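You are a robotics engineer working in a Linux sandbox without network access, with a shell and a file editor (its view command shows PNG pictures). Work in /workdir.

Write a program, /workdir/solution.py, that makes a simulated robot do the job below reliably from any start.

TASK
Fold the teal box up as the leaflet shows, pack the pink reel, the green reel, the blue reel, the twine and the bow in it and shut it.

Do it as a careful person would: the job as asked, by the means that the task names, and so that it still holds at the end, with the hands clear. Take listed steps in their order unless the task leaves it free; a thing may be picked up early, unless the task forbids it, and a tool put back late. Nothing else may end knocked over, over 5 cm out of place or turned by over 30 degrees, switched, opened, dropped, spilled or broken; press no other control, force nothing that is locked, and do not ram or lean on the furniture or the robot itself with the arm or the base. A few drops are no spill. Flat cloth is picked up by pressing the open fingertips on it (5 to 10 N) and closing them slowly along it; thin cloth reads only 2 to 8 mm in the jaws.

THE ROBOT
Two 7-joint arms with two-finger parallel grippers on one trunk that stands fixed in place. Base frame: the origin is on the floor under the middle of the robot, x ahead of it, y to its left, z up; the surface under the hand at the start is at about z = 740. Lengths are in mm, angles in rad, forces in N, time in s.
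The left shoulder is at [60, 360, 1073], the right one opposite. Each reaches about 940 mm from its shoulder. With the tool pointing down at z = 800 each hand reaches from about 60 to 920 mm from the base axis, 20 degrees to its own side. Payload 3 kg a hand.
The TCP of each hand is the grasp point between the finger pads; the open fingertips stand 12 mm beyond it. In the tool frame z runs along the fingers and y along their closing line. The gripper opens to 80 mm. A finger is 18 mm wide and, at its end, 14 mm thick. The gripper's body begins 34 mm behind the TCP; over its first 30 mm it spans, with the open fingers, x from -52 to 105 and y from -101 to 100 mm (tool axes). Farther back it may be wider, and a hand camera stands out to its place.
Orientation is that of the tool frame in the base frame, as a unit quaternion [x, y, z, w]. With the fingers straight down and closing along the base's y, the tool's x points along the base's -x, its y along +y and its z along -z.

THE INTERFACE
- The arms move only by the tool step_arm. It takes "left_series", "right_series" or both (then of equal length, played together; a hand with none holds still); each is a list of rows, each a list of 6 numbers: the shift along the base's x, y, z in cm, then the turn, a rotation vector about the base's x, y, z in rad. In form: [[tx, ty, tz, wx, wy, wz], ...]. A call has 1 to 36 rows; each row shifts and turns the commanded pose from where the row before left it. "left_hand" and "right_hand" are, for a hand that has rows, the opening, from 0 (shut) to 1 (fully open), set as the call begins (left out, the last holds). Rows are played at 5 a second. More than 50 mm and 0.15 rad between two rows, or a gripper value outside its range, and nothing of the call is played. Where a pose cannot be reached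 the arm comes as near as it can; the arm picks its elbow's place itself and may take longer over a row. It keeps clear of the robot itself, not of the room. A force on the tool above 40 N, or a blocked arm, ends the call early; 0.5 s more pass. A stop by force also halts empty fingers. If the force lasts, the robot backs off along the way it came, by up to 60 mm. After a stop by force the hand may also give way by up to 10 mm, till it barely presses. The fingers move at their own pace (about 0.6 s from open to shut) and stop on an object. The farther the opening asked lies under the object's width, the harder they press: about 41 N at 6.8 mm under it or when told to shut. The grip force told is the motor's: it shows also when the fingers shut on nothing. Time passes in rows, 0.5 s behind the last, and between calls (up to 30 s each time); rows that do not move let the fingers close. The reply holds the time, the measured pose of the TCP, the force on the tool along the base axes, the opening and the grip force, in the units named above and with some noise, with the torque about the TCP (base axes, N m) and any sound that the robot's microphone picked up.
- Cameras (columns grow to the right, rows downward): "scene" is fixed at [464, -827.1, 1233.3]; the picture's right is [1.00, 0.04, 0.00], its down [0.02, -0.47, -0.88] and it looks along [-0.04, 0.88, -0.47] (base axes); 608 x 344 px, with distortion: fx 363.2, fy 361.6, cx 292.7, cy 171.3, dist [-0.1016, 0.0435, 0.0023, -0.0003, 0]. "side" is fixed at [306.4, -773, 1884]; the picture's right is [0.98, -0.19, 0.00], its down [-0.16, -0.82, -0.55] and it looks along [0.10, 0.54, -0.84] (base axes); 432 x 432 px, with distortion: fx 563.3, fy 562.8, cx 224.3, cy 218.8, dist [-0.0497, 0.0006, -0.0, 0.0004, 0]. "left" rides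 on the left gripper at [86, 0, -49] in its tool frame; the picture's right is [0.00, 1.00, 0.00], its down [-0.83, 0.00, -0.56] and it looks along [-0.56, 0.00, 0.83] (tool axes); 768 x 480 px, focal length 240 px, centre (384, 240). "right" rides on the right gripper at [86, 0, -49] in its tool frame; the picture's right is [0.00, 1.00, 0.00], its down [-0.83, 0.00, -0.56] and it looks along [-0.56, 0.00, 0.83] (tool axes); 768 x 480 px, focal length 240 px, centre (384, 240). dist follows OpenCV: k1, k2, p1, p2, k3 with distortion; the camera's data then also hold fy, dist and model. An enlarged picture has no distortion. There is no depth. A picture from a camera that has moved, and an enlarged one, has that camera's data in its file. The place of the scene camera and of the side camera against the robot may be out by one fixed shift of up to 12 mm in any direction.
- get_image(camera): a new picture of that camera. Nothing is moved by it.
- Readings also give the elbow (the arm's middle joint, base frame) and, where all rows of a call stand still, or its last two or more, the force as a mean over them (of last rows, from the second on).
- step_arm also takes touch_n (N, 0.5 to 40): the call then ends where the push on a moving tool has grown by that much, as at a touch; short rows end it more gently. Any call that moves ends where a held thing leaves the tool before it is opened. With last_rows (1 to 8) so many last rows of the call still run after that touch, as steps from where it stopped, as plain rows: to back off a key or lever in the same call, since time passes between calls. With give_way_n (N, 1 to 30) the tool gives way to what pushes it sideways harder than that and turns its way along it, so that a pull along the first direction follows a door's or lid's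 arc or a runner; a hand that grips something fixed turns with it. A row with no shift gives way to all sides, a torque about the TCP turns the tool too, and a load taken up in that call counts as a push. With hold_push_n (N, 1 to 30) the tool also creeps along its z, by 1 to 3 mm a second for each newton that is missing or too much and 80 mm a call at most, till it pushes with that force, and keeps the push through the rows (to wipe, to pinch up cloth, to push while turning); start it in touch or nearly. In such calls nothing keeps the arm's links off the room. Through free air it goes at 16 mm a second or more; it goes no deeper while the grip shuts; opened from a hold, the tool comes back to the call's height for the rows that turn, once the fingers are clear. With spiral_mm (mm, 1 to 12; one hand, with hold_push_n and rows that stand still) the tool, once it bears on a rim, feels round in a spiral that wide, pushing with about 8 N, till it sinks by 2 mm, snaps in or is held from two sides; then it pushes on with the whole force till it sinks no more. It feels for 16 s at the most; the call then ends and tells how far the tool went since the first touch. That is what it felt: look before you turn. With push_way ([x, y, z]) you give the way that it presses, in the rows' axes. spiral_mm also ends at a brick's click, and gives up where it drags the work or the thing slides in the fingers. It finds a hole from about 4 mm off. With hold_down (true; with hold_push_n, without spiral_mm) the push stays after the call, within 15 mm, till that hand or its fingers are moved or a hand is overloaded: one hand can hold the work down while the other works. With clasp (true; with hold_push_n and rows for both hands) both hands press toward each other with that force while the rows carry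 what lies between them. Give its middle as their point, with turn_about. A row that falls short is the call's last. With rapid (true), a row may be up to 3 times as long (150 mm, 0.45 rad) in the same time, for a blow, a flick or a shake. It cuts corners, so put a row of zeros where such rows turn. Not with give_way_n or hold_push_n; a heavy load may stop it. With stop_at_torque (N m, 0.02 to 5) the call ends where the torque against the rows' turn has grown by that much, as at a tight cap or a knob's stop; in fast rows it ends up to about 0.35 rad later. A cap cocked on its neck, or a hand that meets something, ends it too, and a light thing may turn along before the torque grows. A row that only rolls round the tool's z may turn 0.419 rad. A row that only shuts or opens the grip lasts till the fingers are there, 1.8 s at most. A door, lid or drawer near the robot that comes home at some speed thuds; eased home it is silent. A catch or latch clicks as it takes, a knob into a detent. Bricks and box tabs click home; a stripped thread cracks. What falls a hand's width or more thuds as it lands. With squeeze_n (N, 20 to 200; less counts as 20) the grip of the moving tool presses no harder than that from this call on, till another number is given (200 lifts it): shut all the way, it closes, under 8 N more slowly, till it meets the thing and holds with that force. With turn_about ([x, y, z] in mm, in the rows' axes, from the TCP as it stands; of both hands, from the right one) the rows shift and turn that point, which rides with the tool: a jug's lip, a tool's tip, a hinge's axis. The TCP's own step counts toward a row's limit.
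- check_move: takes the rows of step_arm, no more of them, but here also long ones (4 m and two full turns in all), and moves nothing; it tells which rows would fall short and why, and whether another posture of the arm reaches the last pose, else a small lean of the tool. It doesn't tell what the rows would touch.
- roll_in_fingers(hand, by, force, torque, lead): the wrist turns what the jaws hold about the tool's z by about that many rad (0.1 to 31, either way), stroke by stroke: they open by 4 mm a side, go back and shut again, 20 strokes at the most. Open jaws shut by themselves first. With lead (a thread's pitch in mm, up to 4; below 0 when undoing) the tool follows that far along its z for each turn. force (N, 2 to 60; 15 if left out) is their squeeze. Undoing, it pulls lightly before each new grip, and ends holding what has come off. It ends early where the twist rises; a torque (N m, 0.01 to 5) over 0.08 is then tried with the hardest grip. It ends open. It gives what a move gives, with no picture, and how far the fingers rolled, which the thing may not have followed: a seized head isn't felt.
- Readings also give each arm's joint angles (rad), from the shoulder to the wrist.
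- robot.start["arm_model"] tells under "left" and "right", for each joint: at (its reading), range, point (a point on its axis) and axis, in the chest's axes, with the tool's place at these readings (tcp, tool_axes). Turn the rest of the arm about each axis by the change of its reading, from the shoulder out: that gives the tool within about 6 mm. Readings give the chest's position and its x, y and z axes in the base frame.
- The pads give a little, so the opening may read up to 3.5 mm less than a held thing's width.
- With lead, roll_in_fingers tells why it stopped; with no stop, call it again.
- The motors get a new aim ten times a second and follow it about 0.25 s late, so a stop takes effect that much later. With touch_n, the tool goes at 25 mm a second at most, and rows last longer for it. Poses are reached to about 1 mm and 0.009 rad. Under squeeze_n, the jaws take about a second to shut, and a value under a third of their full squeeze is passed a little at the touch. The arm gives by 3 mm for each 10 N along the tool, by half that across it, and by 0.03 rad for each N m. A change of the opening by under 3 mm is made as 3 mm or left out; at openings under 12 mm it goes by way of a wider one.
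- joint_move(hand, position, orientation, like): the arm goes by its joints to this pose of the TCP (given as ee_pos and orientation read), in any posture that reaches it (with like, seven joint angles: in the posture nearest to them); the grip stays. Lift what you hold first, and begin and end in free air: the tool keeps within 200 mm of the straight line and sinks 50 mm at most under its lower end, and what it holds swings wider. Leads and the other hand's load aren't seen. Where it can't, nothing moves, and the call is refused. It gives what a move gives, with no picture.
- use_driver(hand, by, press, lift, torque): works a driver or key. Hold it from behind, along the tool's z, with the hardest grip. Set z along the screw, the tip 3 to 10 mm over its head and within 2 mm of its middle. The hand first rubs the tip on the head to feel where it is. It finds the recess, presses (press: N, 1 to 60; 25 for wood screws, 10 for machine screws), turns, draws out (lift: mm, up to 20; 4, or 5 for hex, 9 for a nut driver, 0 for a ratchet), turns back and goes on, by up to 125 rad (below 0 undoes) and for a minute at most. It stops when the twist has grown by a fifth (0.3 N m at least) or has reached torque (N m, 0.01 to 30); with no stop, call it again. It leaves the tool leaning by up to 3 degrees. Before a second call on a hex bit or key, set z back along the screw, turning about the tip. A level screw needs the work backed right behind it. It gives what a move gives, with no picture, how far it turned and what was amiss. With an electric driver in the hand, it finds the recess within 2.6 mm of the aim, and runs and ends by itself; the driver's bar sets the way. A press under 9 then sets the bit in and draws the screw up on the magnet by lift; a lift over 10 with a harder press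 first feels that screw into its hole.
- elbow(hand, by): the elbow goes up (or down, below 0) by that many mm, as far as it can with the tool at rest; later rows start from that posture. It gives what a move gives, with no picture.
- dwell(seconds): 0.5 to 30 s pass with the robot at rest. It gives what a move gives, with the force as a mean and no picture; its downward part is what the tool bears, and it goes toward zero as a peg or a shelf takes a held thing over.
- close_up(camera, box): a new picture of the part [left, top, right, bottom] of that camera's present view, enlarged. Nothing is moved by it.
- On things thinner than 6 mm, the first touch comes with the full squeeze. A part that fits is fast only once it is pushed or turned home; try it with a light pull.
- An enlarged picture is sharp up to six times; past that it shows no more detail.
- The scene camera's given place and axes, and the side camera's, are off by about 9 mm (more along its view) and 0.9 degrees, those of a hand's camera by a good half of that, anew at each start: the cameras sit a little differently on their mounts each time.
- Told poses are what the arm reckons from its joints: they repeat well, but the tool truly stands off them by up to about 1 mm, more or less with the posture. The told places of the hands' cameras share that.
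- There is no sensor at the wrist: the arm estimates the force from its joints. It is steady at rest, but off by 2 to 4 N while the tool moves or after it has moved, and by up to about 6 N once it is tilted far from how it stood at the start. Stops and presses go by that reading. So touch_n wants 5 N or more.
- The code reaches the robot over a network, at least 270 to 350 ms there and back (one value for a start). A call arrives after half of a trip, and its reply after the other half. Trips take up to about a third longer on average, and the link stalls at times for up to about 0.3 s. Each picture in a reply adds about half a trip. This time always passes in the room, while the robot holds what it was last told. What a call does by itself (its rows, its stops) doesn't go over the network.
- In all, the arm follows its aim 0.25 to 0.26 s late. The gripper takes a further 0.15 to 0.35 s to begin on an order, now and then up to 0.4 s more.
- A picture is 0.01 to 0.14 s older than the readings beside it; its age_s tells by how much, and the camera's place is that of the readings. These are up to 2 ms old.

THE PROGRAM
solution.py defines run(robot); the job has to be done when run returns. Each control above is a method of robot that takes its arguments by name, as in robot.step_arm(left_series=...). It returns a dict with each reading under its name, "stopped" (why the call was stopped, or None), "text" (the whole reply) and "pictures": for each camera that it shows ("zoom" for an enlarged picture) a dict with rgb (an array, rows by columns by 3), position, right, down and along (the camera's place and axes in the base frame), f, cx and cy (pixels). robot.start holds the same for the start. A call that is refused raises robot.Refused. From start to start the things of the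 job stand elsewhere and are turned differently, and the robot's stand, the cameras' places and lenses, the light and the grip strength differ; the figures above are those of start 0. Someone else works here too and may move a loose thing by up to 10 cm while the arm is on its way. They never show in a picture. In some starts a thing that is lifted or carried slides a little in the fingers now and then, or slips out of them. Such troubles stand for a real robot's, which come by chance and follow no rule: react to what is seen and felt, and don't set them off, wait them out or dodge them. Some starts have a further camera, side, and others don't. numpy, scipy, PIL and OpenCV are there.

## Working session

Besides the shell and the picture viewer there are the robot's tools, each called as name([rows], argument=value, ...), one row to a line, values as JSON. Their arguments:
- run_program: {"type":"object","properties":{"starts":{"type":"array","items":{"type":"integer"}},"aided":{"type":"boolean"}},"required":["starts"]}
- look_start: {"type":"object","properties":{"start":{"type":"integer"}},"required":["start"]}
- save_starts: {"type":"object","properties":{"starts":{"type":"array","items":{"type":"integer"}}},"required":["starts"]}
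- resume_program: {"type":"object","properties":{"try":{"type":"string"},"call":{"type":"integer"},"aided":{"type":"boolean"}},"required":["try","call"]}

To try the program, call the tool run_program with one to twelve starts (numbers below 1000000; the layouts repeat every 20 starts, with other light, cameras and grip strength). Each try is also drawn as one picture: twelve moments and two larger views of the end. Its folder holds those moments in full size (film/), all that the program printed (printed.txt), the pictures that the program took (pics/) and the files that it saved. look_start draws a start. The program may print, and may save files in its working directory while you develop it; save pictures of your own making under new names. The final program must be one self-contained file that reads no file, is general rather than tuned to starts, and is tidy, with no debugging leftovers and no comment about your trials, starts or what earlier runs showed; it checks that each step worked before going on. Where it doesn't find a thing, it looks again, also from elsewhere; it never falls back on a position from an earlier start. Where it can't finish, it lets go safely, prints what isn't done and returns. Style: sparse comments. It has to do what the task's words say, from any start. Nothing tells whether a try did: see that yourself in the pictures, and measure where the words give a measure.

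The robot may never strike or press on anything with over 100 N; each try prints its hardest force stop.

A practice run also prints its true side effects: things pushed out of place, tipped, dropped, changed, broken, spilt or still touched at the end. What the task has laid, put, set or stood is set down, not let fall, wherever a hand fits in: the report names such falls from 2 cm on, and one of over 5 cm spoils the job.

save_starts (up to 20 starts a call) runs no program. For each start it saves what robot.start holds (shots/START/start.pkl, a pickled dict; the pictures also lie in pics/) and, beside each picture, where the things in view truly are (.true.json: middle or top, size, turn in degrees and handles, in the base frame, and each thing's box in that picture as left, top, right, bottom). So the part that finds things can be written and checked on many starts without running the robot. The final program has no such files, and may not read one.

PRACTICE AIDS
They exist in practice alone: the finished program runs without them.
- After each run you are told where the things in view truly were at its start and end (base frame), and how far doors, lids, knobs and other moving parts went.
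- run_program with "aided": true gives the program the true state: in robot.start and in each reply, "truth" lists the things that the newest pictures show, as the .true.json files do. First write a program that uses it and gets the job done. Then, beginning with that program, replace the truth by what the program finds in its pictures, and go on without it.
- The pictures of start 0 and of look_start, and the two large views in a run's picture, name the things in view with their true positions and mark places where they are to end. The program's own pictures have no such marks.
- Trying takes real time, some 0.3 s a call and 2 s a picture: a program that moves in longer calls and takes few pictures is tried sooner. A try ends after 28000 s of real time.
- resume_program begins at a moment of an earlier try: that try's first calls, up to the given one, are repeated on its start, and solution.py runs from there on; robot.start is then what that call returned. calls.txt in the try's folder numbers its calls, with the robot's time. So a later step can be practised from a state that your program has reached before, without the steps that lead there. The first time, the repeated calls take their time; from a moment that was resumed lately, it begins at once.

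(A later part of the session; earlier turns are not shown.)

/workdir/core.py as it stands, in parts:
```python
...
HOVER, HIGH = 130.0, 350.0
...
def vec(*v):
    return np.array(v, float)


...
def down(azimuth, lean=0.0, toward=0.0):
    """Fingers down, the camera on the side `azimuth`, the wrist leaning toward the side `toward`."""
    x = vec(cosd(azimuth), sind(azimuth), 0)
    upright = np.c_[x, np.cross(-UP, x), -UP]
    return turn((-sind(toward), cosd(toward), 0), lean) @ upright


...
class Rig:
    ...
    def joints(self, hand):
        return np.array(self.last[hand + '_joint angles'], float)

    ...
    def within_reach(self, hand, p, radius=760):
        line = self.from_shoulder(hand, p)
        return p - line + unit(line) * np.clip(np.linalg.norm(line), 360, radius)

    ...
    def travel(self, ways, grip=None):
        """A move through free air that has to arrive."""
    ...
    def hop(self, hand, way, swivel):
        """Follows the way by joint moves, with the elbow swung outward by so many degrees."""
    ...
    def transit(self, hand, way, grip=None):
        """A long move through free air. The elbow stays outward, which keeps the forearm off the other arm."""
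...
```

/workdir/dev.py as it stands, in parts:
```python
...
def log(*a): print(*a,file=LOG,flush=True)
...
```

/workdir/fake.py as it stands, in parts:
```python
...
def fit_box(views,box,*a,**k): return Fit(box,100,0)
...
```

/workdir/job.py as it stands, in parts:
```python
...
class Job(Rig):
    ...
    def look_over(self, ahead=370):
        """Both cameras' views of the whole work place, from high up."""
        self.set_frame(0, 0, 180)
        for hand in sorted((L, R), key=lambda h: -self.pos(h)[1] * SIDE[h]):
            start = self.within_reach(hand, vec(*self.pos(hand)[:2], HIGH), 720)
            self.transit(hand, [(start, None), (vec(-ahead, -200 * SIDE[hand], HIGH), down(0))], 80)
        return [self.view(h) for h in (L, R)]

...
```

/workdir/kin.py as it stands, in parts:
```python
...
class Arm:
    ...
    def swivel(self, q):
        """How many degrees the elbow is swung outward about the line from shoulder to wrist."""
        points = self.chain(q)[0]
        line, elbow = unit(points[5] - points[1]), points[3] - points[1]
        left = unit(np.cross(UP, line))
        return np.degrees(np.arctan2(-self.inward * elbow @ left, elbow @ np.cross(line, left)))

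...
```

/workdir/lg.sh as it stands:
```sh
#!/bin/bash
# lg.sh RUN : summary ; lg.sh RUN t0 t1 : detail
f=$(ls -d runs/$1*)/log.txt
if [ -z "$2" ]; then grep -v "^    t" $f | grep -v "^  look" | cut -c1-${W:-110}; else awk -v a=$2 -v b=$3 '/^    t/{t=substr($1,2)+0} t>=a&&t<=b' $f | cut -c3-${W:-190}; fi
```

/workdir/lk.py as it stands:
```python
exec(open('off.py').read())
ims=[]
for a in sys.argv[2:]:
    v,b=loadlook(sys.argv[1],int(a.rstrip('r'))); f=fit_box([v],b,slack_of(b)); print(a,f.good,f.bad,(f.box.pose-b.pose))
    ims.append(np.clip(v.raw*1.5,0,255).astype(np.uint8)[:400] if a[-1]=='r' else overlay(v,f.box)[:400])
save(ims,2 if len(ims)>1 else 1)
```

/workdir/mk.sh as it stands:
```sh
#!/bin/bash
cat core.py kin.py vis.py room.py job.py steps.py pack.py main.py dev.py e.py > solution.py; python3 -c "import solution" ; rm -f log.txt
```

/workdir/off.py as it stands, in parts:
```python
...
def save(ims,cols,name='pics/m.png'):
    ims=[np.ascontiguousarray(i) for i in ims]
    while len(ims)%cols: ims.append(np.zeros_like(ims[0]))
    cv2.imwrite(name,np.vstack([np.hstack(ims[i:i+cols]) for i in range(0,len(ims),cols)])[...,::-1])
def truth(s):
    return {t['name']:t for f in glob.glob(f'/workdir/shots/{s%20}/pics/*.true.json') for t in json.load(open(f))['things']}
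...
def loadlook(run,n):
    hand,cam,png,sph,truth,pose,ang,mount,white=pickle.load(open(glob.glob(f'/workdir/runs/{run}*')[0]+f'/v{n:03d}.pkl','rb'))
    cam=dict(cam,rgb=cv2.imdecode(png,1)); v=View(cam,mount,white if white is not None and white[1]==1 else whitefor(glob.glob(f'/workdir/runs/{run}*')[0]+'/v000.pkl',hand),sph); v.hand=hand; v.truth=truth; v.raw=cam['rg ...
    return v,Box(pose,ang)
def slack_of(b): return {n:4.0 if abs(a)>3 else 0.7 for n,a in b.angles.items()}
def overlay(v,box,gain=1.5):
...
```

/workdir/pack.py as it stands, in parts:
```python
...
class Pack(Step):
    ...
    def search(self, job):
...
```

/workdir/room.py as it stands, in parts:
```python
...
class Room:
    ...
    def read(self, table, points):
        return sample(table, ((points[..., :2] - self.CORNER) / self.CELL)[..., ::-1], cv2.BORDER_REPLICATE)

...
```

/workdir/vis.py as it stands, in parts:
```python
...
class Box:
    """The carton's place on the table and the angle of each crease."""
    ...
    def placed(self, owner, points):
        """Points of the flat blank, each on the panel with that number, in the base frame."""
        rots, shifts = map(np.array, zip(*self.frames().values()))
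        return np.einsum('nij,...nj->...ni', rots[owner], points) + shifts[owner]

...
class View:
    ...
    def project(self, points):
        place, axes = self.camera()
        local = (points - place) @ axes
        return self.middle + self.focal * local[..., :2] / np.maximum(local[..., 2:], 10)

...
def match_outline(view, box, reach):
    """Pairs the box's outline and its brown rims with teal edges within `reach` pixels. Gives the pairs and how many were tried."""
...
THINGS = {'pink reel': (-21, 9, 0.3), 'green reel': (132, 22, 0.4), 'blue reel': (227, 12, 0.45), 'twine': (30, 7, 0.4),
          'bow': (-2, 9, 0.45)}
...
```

```bash
cd /workdir && echo 85; W=200 ./lg.sh 071_start85 600 632; W=330 ./lg.sh 071_start85 728 746 | tail -4; echo 88; W=230 ./lg.sh 071_start88 480 492; echo 93; grep "look" runs/071_start93/log.txt | tail -12 | cut -c1-200
```

```text
85
  t600 transit L[-25.0,-226.3,129.7] e[0.0,-0.3,-0.3] F[-0.7,1.8,0.6] g50 r[39.8,92.4,15.1] e[-0.1,-0.4,-0.4] F[-4.4,2.2,21.3] g80 
look v31 l moved[-1.0,0.4,0.1] err[0.3,0.5,0.1] be+=-36/-36 s+=87/85 be-=-36/-35 top=10/8 s-=87/83
  t605 sink L[-24.7,-226.0,24.9] e[0.3,0.0,0.6] F[-1.0,-0.0,2.7] g50 r[38.9,92.6,15.1] e[-0.1,-0.4,-0.4] F[-4.1,2.0,21.2] g80 
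  t622 go L[-25.1,-71.2,51.9] e[-0.1,-0.2,1.9] F[-0.7,-1.6,5.3] g50 r[39.0,92.6,15.1] e[0.0,-0.4,-0.4] F[-4.4,1.9,20.9] g80 
  t624 go L[-24.9,-65.0,43.9] e[0.1,-0.5,2.5] F[-0.5,-3.0,7.9] g42 r[39.0,92.6,15.1] e[0.0,-0.4,-0.4] F[-4.3,2.2,20.9] g80 
  t626 go L[-24.7,-67.1,36.7] e[0.0,0.0,0.0] F[-2.7,0.0,2.5] g37 r[39.0,92.6,15.1] e[0.0,-0.4,-0.4] F[-4.3,2.0,20.9] g80 stopped in row 4 (left hand): the held thing left the tool; the commanded pos
  t628 go L[-25.3,-68.5,30.5] e[0.0,0.0,0.0] F[-2.6,0.2,1.9] g32 r[39.0,92.6,15.1] e[0.0,-0.4,-0.4] F[-4.2,1.9,20.8] g80 stopped in row 3 (left hand): the held thing left the tool; the commanded pos
  t629 go L[-25.3,-69.5,28.6] e[0.0,0.0,0.0] F[-0.6,-0.8,1.0] g25 r[39.4,92.4,15.6] e[0.5,-0.7,0.1] F[-1.1,-0.8,2.1] g80 stopped in row 3 (right hand): the force on the tool passed its limit at 98 N
t629 a hand met more force than it should @do/roll/go
  t632 go L[-25.1,-71.1,190.6] e[0.1,-0.7,0.6] F[-0.1,-1.4,-0.1] g26 r[39.0,92.8,15.4] e[0.0,-0.2,-0.1] F[-1.2,0.6,1.8] g80 
  t744 go L[-25.5,-72.7,56.4] e[-0.5,-1.7,6.4] F[-0.8,-7.5,17.7] g51 r[40.7,91.5,15.1] e[-1.1,-0.2,-0.3] F[-4.9,-0.5,20.8] g80 
  t746 go L[-27.3,-72.7,56.9] e[0.0,0.0,0.0] F[-0.8,-0.9,2.3] g42 r[39.8,92.9,15.4] e[-1.9,1.2,0.0] F[-0.8,-0.7,-0.4] g80 stopped in row 3 (left hand): the force on the tool passed its limit at 61 N (the readings are from after the stop); the commanded pose is now the mea
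t746 a hand met more force than it should @do/roll/go
88
  t482 go L[-129.3,-60.4,130.0] e[0.7,-0.4,0.0] F[-0.5,-1.1,-0.6] g0 r[40.2,92.3,15.1] e[-1.0,0.0,-0.2] F[0.7,0.0,19.3] g80 
  t485 hop l 3.1s sw34 e[0.7,-0.8,0.2] q[-1.0,0.6,1.4,2.5,-1.0,0.8,-2.0] 
  t487 transit L[-24.4,-226.0,130.2] e[0.6,0.0,0.2] F[0.7,-0.3,1.0] g50 r[40.2,92.3,15.1] e[-1.0,0.0,-0.2] F[0.6,0.0,19.1] g80 
look v25 l moved[-1.0,1.2,0.1] err[0.1,-0.8,0.4] be+=-36/-36 s+=88/85 be-=-34/-34 top=9/9
  t491 sink L[-24.7,-225.9,39.2] e[0.0,0.0,0.0] F[-0.1,-0.1,2.5] g50 r[39.6,93.4,15.4] e[-0.8,0.0,0.1] F[2.5,-1.1,0.8] g80 stopped in row 8 (left hand): the force on the tool passed its limit at 40 N (the readings are from after
t491 a hand met more force than it should @do/roll/come_down
93
  look v87 l moved[0.2,0.2,-0.3] err[-0.7,0.1,-0.5] top=84/79 inner=96/97 flap=84/55 front=90/90 lid=94/76 fe+=90/93 fe-=90/92 w+=94/97 w-=94/96
  look v88 r moved[-1.0,-1.0,0.2] err[0.3,1.1,-0.3] top=85/79 inner=96/97 front=90/91 flap=84/55 fe-=90/92 fe+=90/93 lid=94/85 w-=94/96 w+=94/97
  look v89 l moved[0.5,1.3,-0.2] err[-0.2,-0.2,-0.5] back=87/90 lid=94/67 be+=89/93 be-=89/92 top=85/79 front=90/90 inner=96/97 flap=84/55 w+=94/97
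  look v90 l moved[0.5,-1.2,0.1] err[0.2,0.0,-0.4] top=85/79 front=90/90 inner=96/97 flap=84/55 fe-=90/92 fe+=90/93 lid=94/76 back=87/86 w-=94/96
  look v91 l moved[0.4,0.3,-0.1] err[-0.2,-0.2,-0.5] top=85/79 inner=96/97 front=90/91 flap=84/55 fe-=90/92 fe+=90/93 lid=94/77 w-=94/96 w+=94/97
  look v92 r moved[-0.7,-1.1,0.0] err[0.6,0.9,-0.5] top=85/79 inner=96/97 front=90/91 flap=84/55 fe-=90/92 fe+=90/93 lid=94/85 w-=94/96 w+=94/97
  look v93 l moved[0.2,1.2,0.0] err[-0.6,-0.3,-0.4] back=87/90 lid=94/67 be-=89/92 be+=89/93 top=85/79 front=90/91 inner=96/97 flap=84/55 w-=94/96
  look v94 l moved[-0.3,0.1,0.0] err[-0.4,0.7,-0.4] top=85/79 front=90/90 inner=96/97 flap=84/55 fe-=90/91 fe+=90/93 lid=94/79 back=87/89 w-=94/96
  look v95 l moved[0.5,0.4,-0.1] err[-0.9,0.3,-0.5] top=85/79 inner=96/97 front=90/90 flap=84/55 lid=94/86 fe+=90/93 fe-=90/91 w+=94/97 w-=94/96
  look v96 r moved[-1.0,-0.5,-0.1] err[0.1,0.8,-0.5] top=85/79 inner=96/97 front=90/91 flap=84/55 fe-=90/91 fe+=90/93 lid=94/86 w-=94/96 w+=94/97
  look v97 l moved[0.4,1.1,0.2] err[-0.4,-0.2,-0.4] back=87/90 lid=94/67 be-=89/92 be+=89/93 top=85/79 front=90/91 inner=96/97 flap=84/55 w-=94/96
  look v98 l moved[0.1,0.7,0.1] err[-0.5,0.0,-0.3] top=85/79 front=90/90 inner=96/97 flap=84/55 fe-=90/91 fe+=90/93 lid=94/76 back=87/86 w-=94/96
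```

```bash
cd /workdir && echo 80; W=260 ./lg.sh 071_start80 915 936;  W=260 ./lg.sh 071_start80 1109 1135; echo 97; W=260 ./lg.sh 071_start97 330 348; W=260 ./lg.sh 071_start97 386 391; echo 99; W=260 ./lg.sh 071_start99 366 378;  W=200 ./lg.sh 071_start99 1010 1060
```

```text
80
  t916 go l[-2.5,144.9,17.3] e[-0.4,2.6,-0.5] F[5.1,-0.3,25.6] g70 R[139.4,247.7,13.5] e[-0.0,-0.3,-0.7] F[1.7,-2.1,1.1] g0 
  t921 go l[-3.4,144.7,17.3] e[-1.3,2.5,-0.5] F[3.0,1.9,24.4] g70 R[132.0,248.3,14.2] e[0.0,0.0,0.0] F[1.2,-2.0,1.3] g0 touch
  t923 go l[-4.6,144.5,17.5] e[-2.5,2.3,-0.3] F[0.8,2.2,23.4] g70 R[129.2,249.0,12.7] e[1.1,0.7,-1.0] F[8.3,0.4,1.5] g0 
  t928 go l[-6.6,144.2,17.4] e[-4.5,1.9,-0.4] F[-1.8,2.1,24.1] g70 R[113.2,248.4,41.3] e[-0.1,0.1,-0.3] F[1.2,-1.0,-0.8] g0 
  t931 go l[-6.6,144.2,17.4] e[-4.5,1.9,-0.4] F[-2.1,2.5,23.8] g70 R[136.7,248.0,17.9] e[-0.3,-0.3,-0.8] F[0.8,-1.1,2.0] g0 
  t935 go l[-10.0,143.0,17.8] e[-7.9,0.8,0.0] F[-0.6,2.4,2.1] g69 R[106.3,249.0,38.3] e[0.0,0.0,0.0] F[0.8,-0.6,0.9] g2 stopped in row 15 (right hand): the force on the tool passed its limit at 53 N (the readings are from after the stop); the commanded pose 
t935 a hand met more force than it should @do/fold_up/go
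  t1114 hop r 5.1s sw34 e[-0.6,-0.4,-0.1] q[-1.5,0.6,1.4,2.3,-0.8,0.9,-1.3] 
  t1115 transit R[-0.5,329.6,189.9] e[-0.5,-0.4,-0.1] F[0.9,-2.6,0.5] g40 
  t1117 approach L[1.0,-79.4,160.0] e[-0.6,-0.5,0.0] F[0.8,2.1,0.4] g68 
  t1124 hop l 7.1s sw36 e[0.2,0.6,-0.5] q[-1.6,0.6,1.6,2.8,-1.1,0.7,-0.5] 
  t1125 transit L[52.6,-413.6,119.5] e[0.3,0.4,-0.5] F[-0.9,1.5,0.3] g68 
  t1130 approach L[100.1,-479.2,70.1] e[-0.7,-0.2,0.1] F[-0.5,0.7,-0.2] g68 
  t1133 pick_up L[100.0,-479.3,70.0] e[0.0,0.0,0.0] F[-0.7,0.1,0.0] g68 stopped in row 1 (left hand): the arm was blocked (arm near the robot's body); the commanded pose is now the measured one
  t1134 pick_up L[100.0,-479.2,69.9] e[0.0,0.0,0.0] F[-1.2,0.4,0.6] g68 stopped in row 1 (left hand): the arm was blocked (arm near the robot's body); the commanded pose is now the measured one
t1134 an arm did not get where it was sent @do/pick_up/travel
97
  t330 transit L[-0.0,-423.6,190.5] e[-0.0,-0.0,0.5] F[-4.2,2.0,1.3] g62 
  t332 hop r 2.0s sw37 e[0.0,0.3,0.2] q[-2.3,0.6,1.7,2.8,-1.1,0.7,-0.8] 
  t334 transit R[-28.2,114.0,130.3] e[-0.2,0.0,0.3] F[-0.2,-0.3,-0.5] g80 
look v15 r moved[-0.7,1.0,0.0] err[-0.4,1.1,-0.1] be-=-36/-34 s-=86/85 be+=-35/-35 s+=86/84
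  t339 sink R[-27.7,113.8,22.0] e[0.3,-0.2,0.0] F[-0.7,-1.7,-2.6] g80 
  t341 go R[-27.7,114.1,15.4] e[0.0,0.0,0.0] F[-0.0,1.6,-1.8] g80 touch
  t347 go R[-18.3,38.8,15.3] e[0.0,0.0,0.0] F[-0.6,-0.2,-3.0] g80 stopped in row 23 (right hand): the force on the tool passed its limit at 44 N (the readings are from after the stop); the commanded pose is now the m
t347 a hand met more force than it should @make_room/slide/slide
  t388 go R[-28.0,113.9,15.4] e[0.0,0.0,0.0] F[0.5,1.6,-0.2] g80 touch
  t390 go R[-29.6,106.6,15.4] e[0.0,0.0,0.0] F[-0.6,-0.7,0.4] g80 stopped in row 11 (right hand): the force on the tool passed its limit at 42 N (the readings are from after the stop); the commanded pose is now the m
t390 a hand met more force than it should @make_room/slide/slide
99
  t366 transit R[-28.2,114.3,129.9] e[-0.2,0.3,-0.1] F[0.3,0.3,1.1] g80 
look v18 r moved[-0.3,1.1,0.1] err[-1.2,-1.3,0.1] be-=-36/-35 s-=87/86 be+=-34/-34 s+=86/85
  t371 sink R[-27.8,114.0,22.3] e[0.2,0.0,0.3] F[1.4,-1.5,2.2] g80 
  t374 go R[-27.9,114.0,15.4] e[0.0,0.0,0.0] F[0.5,0.1,2.9] g80 touch
  t377 go R[-46.7,123.6,15.6] e[0.0,0.0,0.0] F[0.8,-0.9,2.1] g80 stopped in row 13 (right hand): the force on the tool passed its limit at 40 N (the readings are from after the stop); the commanded pose is now the m
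t377 a hand met more force than it should @make_room/slide/slide
  t1020 hop r 8.2s sw37 e[0.3,-0.4,0.0] q[-2.5,0.7,2.0,2.8,-0.9,0.9,-1.4] 
  t1022 transit R[0.1,364.5,190.1] e[0.1,-0.5,0.1] F[-0.2,-1.2,1.1] g80 
  t1030 hop l 8.3s sw36 e[0.1,0.2,0.0] q[0.6,1.0,0.8,1.4,-0.7,1.1,1.5] 
  t1031 transit L[15.1,135.1,130.0] e[0.1,0.1,0.0] F[-1.0,1.4,-0.3] g80 
look v53 l moved[0.0,0.0,0.0] err[-2.2,-0.3,-0.1] be+=93/93 be-=94/94 s+=89/88 s-=89/88
t1032 the box is not where it was @do/hold/come_down
  t1036 go R[0.4,365.2,244.8] e[0.3,0.5,-0.2] F[-1.2,-0.4,0.8] g80 
  t1038 go L[15.0,134.9,190.2] e[-0.1,-0.3,0.2] F[-0.1,2.1,-0.6] g80 
  t1048 hop l 9.5s sw38 e[0.1,0.1,-0.2] q[-1.9,0.8,2.5,2.6,-0.5,1.3,0.9] 
  t1049 transit L[-370.0,-199.9,349.8] e[0.0,0.1,-0.2] F[1.3,1.0,0.1] g80 
  t1057 hop r 7.8s sw36 e[0.4,-0.5,0.5] q[-1.9,0.8,2.5,2.6,-0.5,1.3,0.9] 
  t1058 transit R[-369.8,199.9,350.5] e[0.2,-0.1,0.5] F[-0.1,0.2,0.2] g80 
find v55 moved[0.1,0.1,0.0] err[-2.3,-0.5,-0.1] top=82/80 be+=93/93 be-=94/94 s+=89/88 s-=89/88 inner=97/97 front=89/89 fe+=90/93 fe-=90/93
```

```bash
cd /workdir && cat > t13.py <<'EOF'
import re,glob,numpy as np
rows=[]
for f in glob.glob('runs/071_*/log.txt')+glob.glob('runs/066_*/log.txt'):
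    pose=None; prev=''; step=''
    for l in open(f):
        m=re.search(r'(?:STEP.*|SLID )\[([-\d.,]+)\]',l)
        if m: pose=np.array(eval(m.group(1)))
        if l.startswith('STEP'): step=' '.join(l.split()[3:-2])
        if ' go ' in l and 'touch' in prev[-8:]:
            m=re.search(r' ([LR])\[([-\d.,]+)\] e\[([-\d.,]+)\] F\[([-\d.,]+)\]',l)
            if m:
                p,e,F=(np.array(eval(m.group(k))) for k in (2,3,4))
                if F[2]>14 and abs(e[2])<3:
                    c,s=np.cos(np.radians(pose[2])),np.sin(np.radians(pose[2])); A=np.array([[c,-s],[s,c]])
                    d=pose[:2]+A@p[:2]-(60,360 if m.group(1)=='L' else -360); r=np.linalg.norm(d); u=A.T@d/r
                    rows.append((step,m.group(1),r,F[:2]@u,F[:2]@(-u[1],u[0]),F[0],F[1]))
        prev=l.strip()
for st in sorted({r[0] for r in rows}):
    rr=sorted([r for r in rows if r[0]==st],key=lambda r:r[2])
    print(st,rr[0][1],' '.join(f'{r[2]:.0f}:{r[3]:.0f}/{r[4]:.0f}' for r in rr[::max(1,len(rr)//8)]),'meanF',np.round(np.mean([r[5:] for r in rr],0),1))
EOF
python3 t13.py; python3 lk.py 071_start99 53; python3 - <<'EOF'
exec(open('/workdir/off.py').read())
for s in range(20):
    T=truth(s); o=[]
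    for n in THINGS:
        if n in T:
            c=np.array(T[n]['centre'][:2]); a,b=np.linalg.norm(c-(60,360)),np.linalg.norm(c-(60,-360))
            if a<345 or a>760: o.append(f'{n} {c} L{a:.0f} R{b:.0f}')
    if o: print(s,o)
EOF
```

```text
back wall L 546:2/0 576:-1/-1 600:0/-2 600:-0/2 619:1/2 644:1/2 644:2/1 656:-4/3 meanF [-0.5 -0.4]
far back ear L 409:2/0 610:1/0 652:-1/0 660:-2/-1 662:3/-1 694:0/0 699:2/-2 700:-1/0 712:-1/-2 meanF [0.2 0.6]
far front ear R 354:3/-2 432:0/-2 468:1/-0 474:-6/3 506:3/-5 meanF [-0.4  0.6]
far side R 332:-3/5 350:3/-5 377:-0/6 466:-2/-2 604:-3/1 641:-2/-1 655:-7/-2 693:-2/-0 699:-6/-2 725:-5/-0 730:-2/-5 meanF [ 0.7 -1.7]
far wing L 533:3/2 742:1/0 778:-2/-1 782:-1/-2 782:-2/-1 783:-1/1 784:-1/-0 784:-0/-3 meanF [ 0.6 -0.2]
flap L 502:-1/5 726:-3/-0 760:-7/2 763:-7/3 763:-4/3 764:-3/1 766:-6/-0 767:-3/-0 meanF [ 1.4 -4.6]
front wall R 327:5/-1 356:3/-3 367:3/-5 381:0/-4 391:-1/-5 403:2/-5 426:-10/0 501:1/-2 meanF [-1.8  2.6]
near back ear L 601:1/1 622:-1/0 659:1/3 724:1/1 775:-2/-3 meanF [-0.1 -0.7]
near front ear R 307:2/1 334:7/-2 351:5/3 376:1/-1 383:-3/-8 428:3/7 432:-1/-4 469:0/-1 meanF [-1.6  1.4]
near side R 393:7/-1 415:-2/7 423:7/-4 437:7/-1 457:7/-6 470:6/1 485:3/-4 509:2/-2 512:8/1 516:5/-0 550:0/-11 meanF [-5.   0.8]
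near wing L 767:-1/-0 781:-3/-2 814:-1/-1 837:0/-2 837:2/-2 meanF [1.7 0.2]
the lid L 547:4/-4 576:-1/-1 620:-2/-1 644:-1/-1 644:1/-1 644:-1/-0 644:5/-0 644:3/-1 655:-2/-2 657:-1/3 meanF [0.4 0.9]
53 143 99 [-0.55  3.21 -0.58]
0 ['pink reel [356. 350.] L296 R769', 'blue reel [373. 268.] L326 R702']
1 ['pink reel [739. -33.] L785 R754']
8 ['bow [334. 282.] L285 R698']
```

View /workdir/pics/m.png

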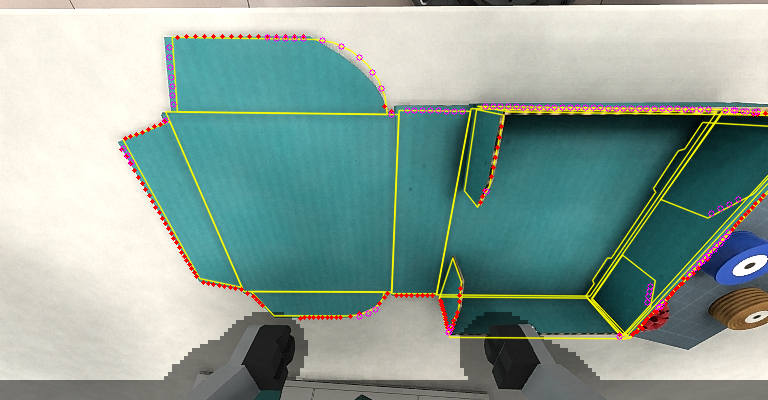

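```bash
cd /workdir && cat > t14.py <<'EOF'
exec(open('off.py').read())
v,b=loadlook('071_start99',53)
t=[t for t in v.truth if t['name']=='teal box'][0]; tp=vec(*t['centre'][:2],t['yaw']%360); print(b.pose,tp,v.mount)
for start in (b.pose,tp):
  for re in ((5,3,3),(14,9,5,3),(8,5,3,3)):
    f=fit_box([v],Box(start,b.angles),slack_of(b),reaches=re); print(re,f.good,f.bad,f.box.pose-tp,{k:round(a-b.angles[k],1) for k,a in f.box.angles.items() if abs(a-b.angles[k])>1})
save([overlay(v,Box(tp,b.angles))[:400]],1)
EOF
python3 t14.py; grep "look v.* l " runs/071_start99/log.txt | awk '{print $2,$5}' | tr '\n' ' '
```

```text
[ 383.21 -161.66  179.86] [ 381. -162.  180.] [-0.3   0.27 -1.02  0.7   0.12 -0.2 ]
(5, 3, 3) 144 108 [ 1.87  3.31 -0.76] {}
(14, 9, 5, 3) 146 105 [ 2.15  3.47 -0.84] {'front': np.float64(1.0)}
(8, 5, 3, 3) 152 96 [-0.22  3.37 -0.3 ] {}
(5, 3, 3) 187 54 [-1.36  2.61 -0.01] {('back ear', -1): np.float64(1.1)}
(14, 9, 5, 3) 189 53 [-1.37  2.67 -0.02] {('back ear', -1): np.float64(1.1)}
(8, 5, 3, 3) 187 55 [-1.35  2.74 -0.02] {('back ear', -1): np.float64(1.1)}
v7 err[-1.0,-1.1,0.4] v8 err[-0.1,-1.5,-0.1] v15 err[-0.8,-1.4,0.2] v22 err[-0.7,-1.4,0.2] v23 err[-1.0,-1.4,0.3] v24 err[-0.7,-0.5,0.4] v25 err[-0.8,-1.0,0.4] v30 err[0.8,2.2,-0.2] v31 err[0.2,1.6,0.4] v32 err[0.4,1.5,0.5] v33 err[0.4,1.7,0.4] v34 err[-0.9,-1.0,0.4] v35 err[-1.0,0.3,0.3] v36 err[0.3,1.1,0.6] v37 err[1.0,2.8,-0.3] v38 err[1.1,2.9,-0.2] v41 err[-1.7,-0.4,0.2] v44 err[1.2,2.2,0.4] v47 err[-0.6,-0.7,0.5] v50 err[0.6,1.1,0.6] v53 err[-2.2,-0.3,-0.1] v56 err[1.1,-3.1,-0.1] v59 err[0.7,-0.2,0.3] v62 err[1.4,2.1,-0.3] v65 err[0.5,0.1,0.5] v71 err[-0.4,-1.1,0.4] v76 err[-1.0,-0.7,0.6] v80 err[-1.2,-0.3,0.7] v84 err[-1.2,-0.4,0.6] v88 err[-1.2,-0.1,0.7] v92 err[-1.1,-0.1,0.6] v93 err[-0.7,2.0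,0.5] v96 err[-0.9,-0.7,0.4] v98 err[-1.8,0.5,0.6] v99 err[-0.9,0.5,0.7] 
```

View /workdir/pics/m.png

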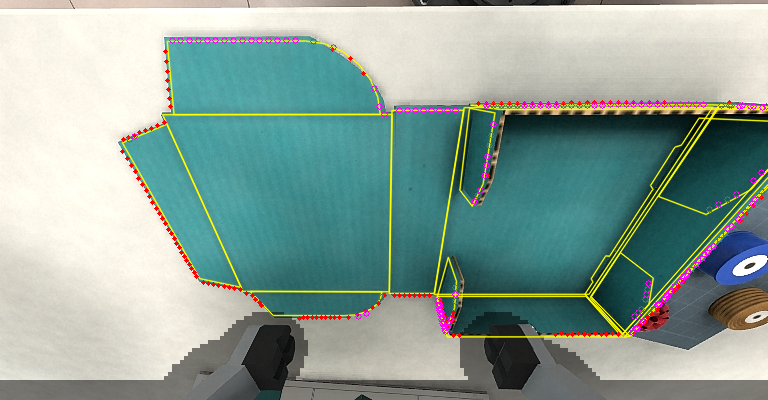

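```bash
cd /workdir && cat > t15.py <<'EOF'
exec(open('off.py').read())
from scipy.optimize import least_squares
S={'right side':('side',1),'left side':('side',-1),'right front ear':('front ear',1),'left front ear':('front ear',-1),'right back ear':('back ear',1),'left back ear':('back ear',-1),'front wall':'front','wall top':'top','inner wall':'inner','back wall':'back','lid':'lid','right lid wing':('wing',1),'left lid wing':('wing',-1),'lid flap':'flap'}
for run in sys.argv[1:]:
  n=len(glob.glob(f'runs/{run}/v*.pkl')); V={L:[],R:[]}
  for k in range(6,min(n,60)):
    v,b=loadlook(run,k)
    for t in v.truth or []:
        if t['name']=='teal box': b.pose[:]=(*t['centre'][:2],t['yaw']); V[v.hand].append((v,b))
        if t['name'][9:] in S and 'now' in t: b.angles[S[t['name'][9:]]]=t['now']
  for h in (L,R):
    m=V[h][0][0].mount.copy(); m0=m.copy()
    for v,b in V[h]: v.mount=m
    for reach in (6,4,3):
        P=[match_outline(v,b,reach)[0] for v,b in V[h]]
        def res(x):
            m[:]=x; return np.concatenate([((v.project(b.placed(o,p))-px)*nn).sum(1) for (v,b),(o,p,px,nn) in zip(V[h],P)])
        r0=res(m0.copy()); r=least_squares(res,m0.copy(),loss='cauchy',diff_step=None,x_scale=[1,1,1,.2,.2,.2]); m[:]=r.x
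    print(run,h[0],len(V[h]),'survey',m0,'d',m-m0,'med %.2f -> %.2f'%(np.median(abs(r0)),np.median(abs(r.fun))))
EOF
python3 t15.py 071_start99 071_start80 071_start81 071_start93 071_start97 071_start85
```

```text
071_start99 l 31 survey [-0.3   0.27 -1.02  0.7   0.12 -0.2 ] d [-0.48 -0.19  1.14 -0.09 -0.09  0.21] med 0.92 -> 0.60
071_start99 r 23 survey [ 1.61  4.47 -5.9   0.07  0.01 -0.88] d [ 2.15  0.31 -0.36  0.27 -0.24 -0.08] med 0.97 -> 0.63
071_start80 l 28 survey [-1.88  1.66 14.21  0.38 -0.2   0.6 ] d [-1.08 -0.19  0.42  0.18  0.14 -0.14] med 0.88 -> 0.57
071_start80 r 26 survey [-1.47 -1.67 -3.78  0.41  0.15  0.08] d [-0.95  0.96  0.53  0.14  0.25 -0.31] med 0.79 -> 0.58
071_start81 l 28 survey [ 1.82 -3.37 -4.45  0.13 -0.09  0.13] d [-0.26  0.52  0.09  0.21  0.13 -0.19] med 0.74 -> 0.59
071_start81 r 26 survey [-3.24 -3.39 -0.25  0.43  0.53  0.16] d [-1.68  0.34  0.61  0.04  0.2  -0.22] med 0.64 -> 0.47
071_start93 l 28 survey [-0.14  2.67 -4.95 -0.16  0.37  0.25] d [-0.44  0.43  0.44  0.17  0.07 -0.04] med 0.63 -> 0.51
071_start93 r 26 survey [-0.19  0.33  6.7   0.37 -0.48  0.09] d [-1.04 -0.06  0.5   0.04  0.05 -0.15] med 0.64 -> 0.52
071_start97 l 28 survey [ 4.83  0.22 -6.81 -0.07 -0.14  0.41] d [ 0.42 -0.41  0.39 -0.08 -0.12  0.06] med 0.68 -> 0.62
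071_start97 r 26 survey [ 4.39  2.18  9.69 -0.16 -0.04  0.16] d [ 0.94  1.98  0.96  0.32 -0.1  -0.  ] med 0.71 -> 0.59
071_start85 l 36 survey [ 3.21 -1.12  6.51 -0.12 -0.36  0.2 ] d [-0.65 -1.16  0.58 -0.05 -0.04 -0.02] med 1.11 -> 0.80
071_start85 r 18 survey [-2.28  0.82 -7.29  0.    0.21 -0.31] d [-0.15 -0.07  0.26  0.06  0.25 -0.25] med 0.99 -> 0.57
```

```bash
cd /workdir && cat > e.py <<'EOF'
def main(g):
    g.look_over(); g.transit(R,[(vec(-400,430,HIGH),down(90))])
    seen=set()
    for x,y in ((356,350),(334,282),(320,330)):
      for sw in (35,10,-15):
        o=[]
        for az in (-165,-135,-90,-45,-15):
            try: g.hop(L,[(g.within_reach(L,vec(-x,-y,130)),down(az))],sw); g.travel({L:[(g.within_reach(L,vec(-x,-y,130)),down(az))]})
            except Trouble as e: o.append(f'{az}:X'); continue
            r=[]
            for lean in (0,10):
                out=np.degrees(np.arctan2(-(y-360),-(x-60))); rot=down(az,lean,out)
                ps=g.rows(L,[(vec(-x,-y,100),rot,20),(vec(-x,-y,20),rot,10)]); p0,r0=g.aim[L]; rows=[]
                for p,q in ps: rows.append(np.r_[(p-p0)/10,Rot.from_matrix(q@r0.T).as_rotvec()].tolist()); p0,r0=p,q
                t=g.robot.check_move(left_series=rows)['text']
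                key=''.join(c for c in t if not c.isdigit())[:200]
                if key not in seen: seen.add(key); print(len(rows),t[:330])
                r.append('short' if 'fall short' in t and 'no row' not in t else 'ok')
            o.append(f'{az}:{"/".join(r)}')
        print(x,y,sw,round(g.arms[L].swivel(g.joints(L))),*o)
EOF
./mk.sh
```

```text
(no output)
```

run_program(starts=[80], aided=true)

```text
start 80: the program ran to its end; ended at 255 s after 208 calls; force stops 0; side effects: none; picture: runs/072_start80/film.png
truly, at the start (base frame, mm): teal box middle [425.0, -58.0, 741.0], turned -162.0 degrees; pink reel middle [356.0, 350.0, 757.0], turned -168.0 degrees; teal box inside top [425.0, -59.0, 743.0], turned -162.0 degrees; green reel middle [443.0, 326.0, 757.0], turned -168.0 degrees; blue reel middle [373.0, 268.0, 757.0], turned -168.0 degrees; twine middle [460.0, 243.0, 757.0], turned -168.0 degrees; bow middle [391.0, 186.0, 757.0], turned -168.0 degrees; box leaflet middle [735.0, 32.0, 873.0], turned -72.0 degrees; teal box left side middle [529.0, -23.0, 741.0], turned to 0.0 degrees (shut 90.0, open 0.0); teal box left front ear middle [495.0, 79.0, 741.0], turned to -0.0 degrees (shut 90.0, open 0.0); teal box left back ear middle [562.0, -123.0, 741.0], turned to 0.0 degrees (shut 90.0, open 0.0); teal box front wall middle [392.0, 42.0, 741.0], turned to -0.0 degrees (shut 90.0, open 0.0); teal box back wall middle [458.0, -158.0, 741.0], turned to -0.0 degrees (shut 90.0, open 0.0); teal box wall top middle [383.0, 68.0, 741.0], turned to -0.0 degrees (shut 90.0, open 0.0); teal box left lid wing middle [585.0, -224.0, 741.0], turned to 0.0 degrees (shut 90.0, open 0.0); teal box inner wall middle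 [375.0, 93.0, 741.0], turned to 0.0 degrees (shut 90.0, open 0.0)
truly, at the end (base frame, mm): teal box middle [425.0, -58.0, 741.0], turned -162.0 degrees; pink reel middle [356.0, 350.0, 757.0], turned -168.0 degrees; teal box inside top [425.0, -59.0, 743.0], turned -162.0 degrees; green reel middle [443.0, 326.0, 757.0], turned -168.0 degrees; blue reel middle [373.0, 268.0, 757.0], turned -168.0 degrees; twine middle [460.0, 243.0, 757.0], turned -168.0 degrees; bow middle [391.0, 186.0, 757.0], turned -168.0 degrees; gift wrap work board middle [412.0, 276.0, 744.0], turned -168.0 degrees; teal box inner wall middle [375.0, 93.0, 741.0], turned to 0.0 degrees (shut 90.0, open 0.0); teal box left front ear middle [495.0, 79.0, 741.0], turned to -0.0 degrees (shut 90.0, open 0.0); teal box wall top middle [383.0, 68.0, 741.0], turned to -0.0 degrees (shut 90.0, open 0.0); teal box front wall middle [392.0, 42.0, 741.0], turned to -0.0 degrees (shut 90.0, open 0.0); yellow t-shirt middle [502.0, 609.0, 770.0], its own corners (two of the hem, then the upper outer ends) [[471.0, 596.0, 751.0], [496.0, 592.0, 741.0], [561.0, 524.0, 741.0], [478.0, 709.0, 742.0]], the middle of its top edge [547.0, 626.0, 742.0], 22% lying open; teal box right lid wing middle [395.0, -287.0, 741.0], turned to 0.0 degrees (shut 90.0, open 0.0); teal box lid flap middle [519.0, -343.0, 741.0], turned to 0.0 degrees (shut 90.0, open 0.0); teal box right front ear middle [286.0, 10.0, 741.0], turned to -0.0 degrees (shut 90.0, open 0.0)
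truly, parts that move: teal box left side turns from 90 (shut) to 0 (open) degrees: 0 at the start, 0 to 0 on the way, 0 at the end; teal box left front ear turns from 90 (shut) to 0 (open) degrees: -0 at the start, -0 to -0 on the way, -0 at the end; teal box left back ear turns from 90 (shut) to 0 (open) degrees: 0 at the start, 0 to 0 on the way, 0 at the end; teal box front wall turns from 90 (shut) to 0 (open) degrees: -0 at the start, -0 to -0 on the way, -0 at the end; teal box back wall turns from 90 (shut) to 0 (open) degrees: -0 at the start, -0 to -0 on the way, -0 at the end; teal box wall top turns from 90 (shut) to 0 (open) degrees: -0 at the start, -0 to -0 on the way, -0 at the end; teal box left lid wing turns from 90 (shut) to 0 (open) degrees: 0 at the start, 0 to 0 on the way, 0 at the end; teal box inner wall turns from 90 (shut) to 0 (open) degrees: 0 at the start, 0 to 0 on the way, 0 at the end
12 left hand would fall short: row 12 (row 12: joint 3, 7 at its end (1 is at the shoulder); short by 12.0 mm and 0.017 rad; another posture of the arm reaches the last pose)
12 every row is in reach
356 350 35 35 -165:short/ok -135:ok/ok -90:ok/ok -45:ok/ok -15:ok/ok
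356 350 10 9 -165:short/ok -135:ok/ok -90:ok/ok -45:ok/ok -15:ok/ok
356 350 -15 7 -165:short/ok -135:ok/ok -90:ok/ok -45:ok/ok -15:ok/ok
13 left hand would fall short: row 9, 10, 11, 12, 13 (row 9: joint 4 at its end (1 is at the shoulder); short by 10.0 mm and 0.0 rad; another posture of the arm reaches the last pose)
334 282 35 34 -165:short/ok -135:short/ok -90:short/ok -45:short/ok -15:short/ok
334 282 10 9 -165:short/ok -135:short/ok -90:short/ok -45:short/ok -15:short/ok
334 282 -15 6 -165:short/ok -135:short/ok -90:short/ok -45:short/ok -15:short/ok
14 left hand would fall short: row 5, 6, 10, 11, 12, 13, 14 (row 5: the arm would meet the robot's body; short by 6.0 mm and 0.0 rad; another posture of the arm reaches the last pose)
14 left hand would fall short: row 5, 6, 11, 12, 13, 14 (row 5: the arm would meet the robot's body; short by 9.0 mm and 0.0 rad; another posture of the arm reaches the last pose)
320 330 35 34 -165:short/ok -135:short/ok -90:short/ok -45:short/ok -15:short/ok
14 left hand would fall short: row 5, 6, 9, 10, 11, 12, 13, 14 (row 5: the arm would meet the robot's body; short by 4.0 mm and 0.0 rad; another posture of the arm reaches the last pose)
320 330 10 9 -165:short/ok -135:short/ok -90:short/ok -45:short/ok -15:short/ok
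320 330 -15 6 -165:short/ok -135:short/ok -90:short/ok -45:short/ok -15:short/ok
DONE t255
```

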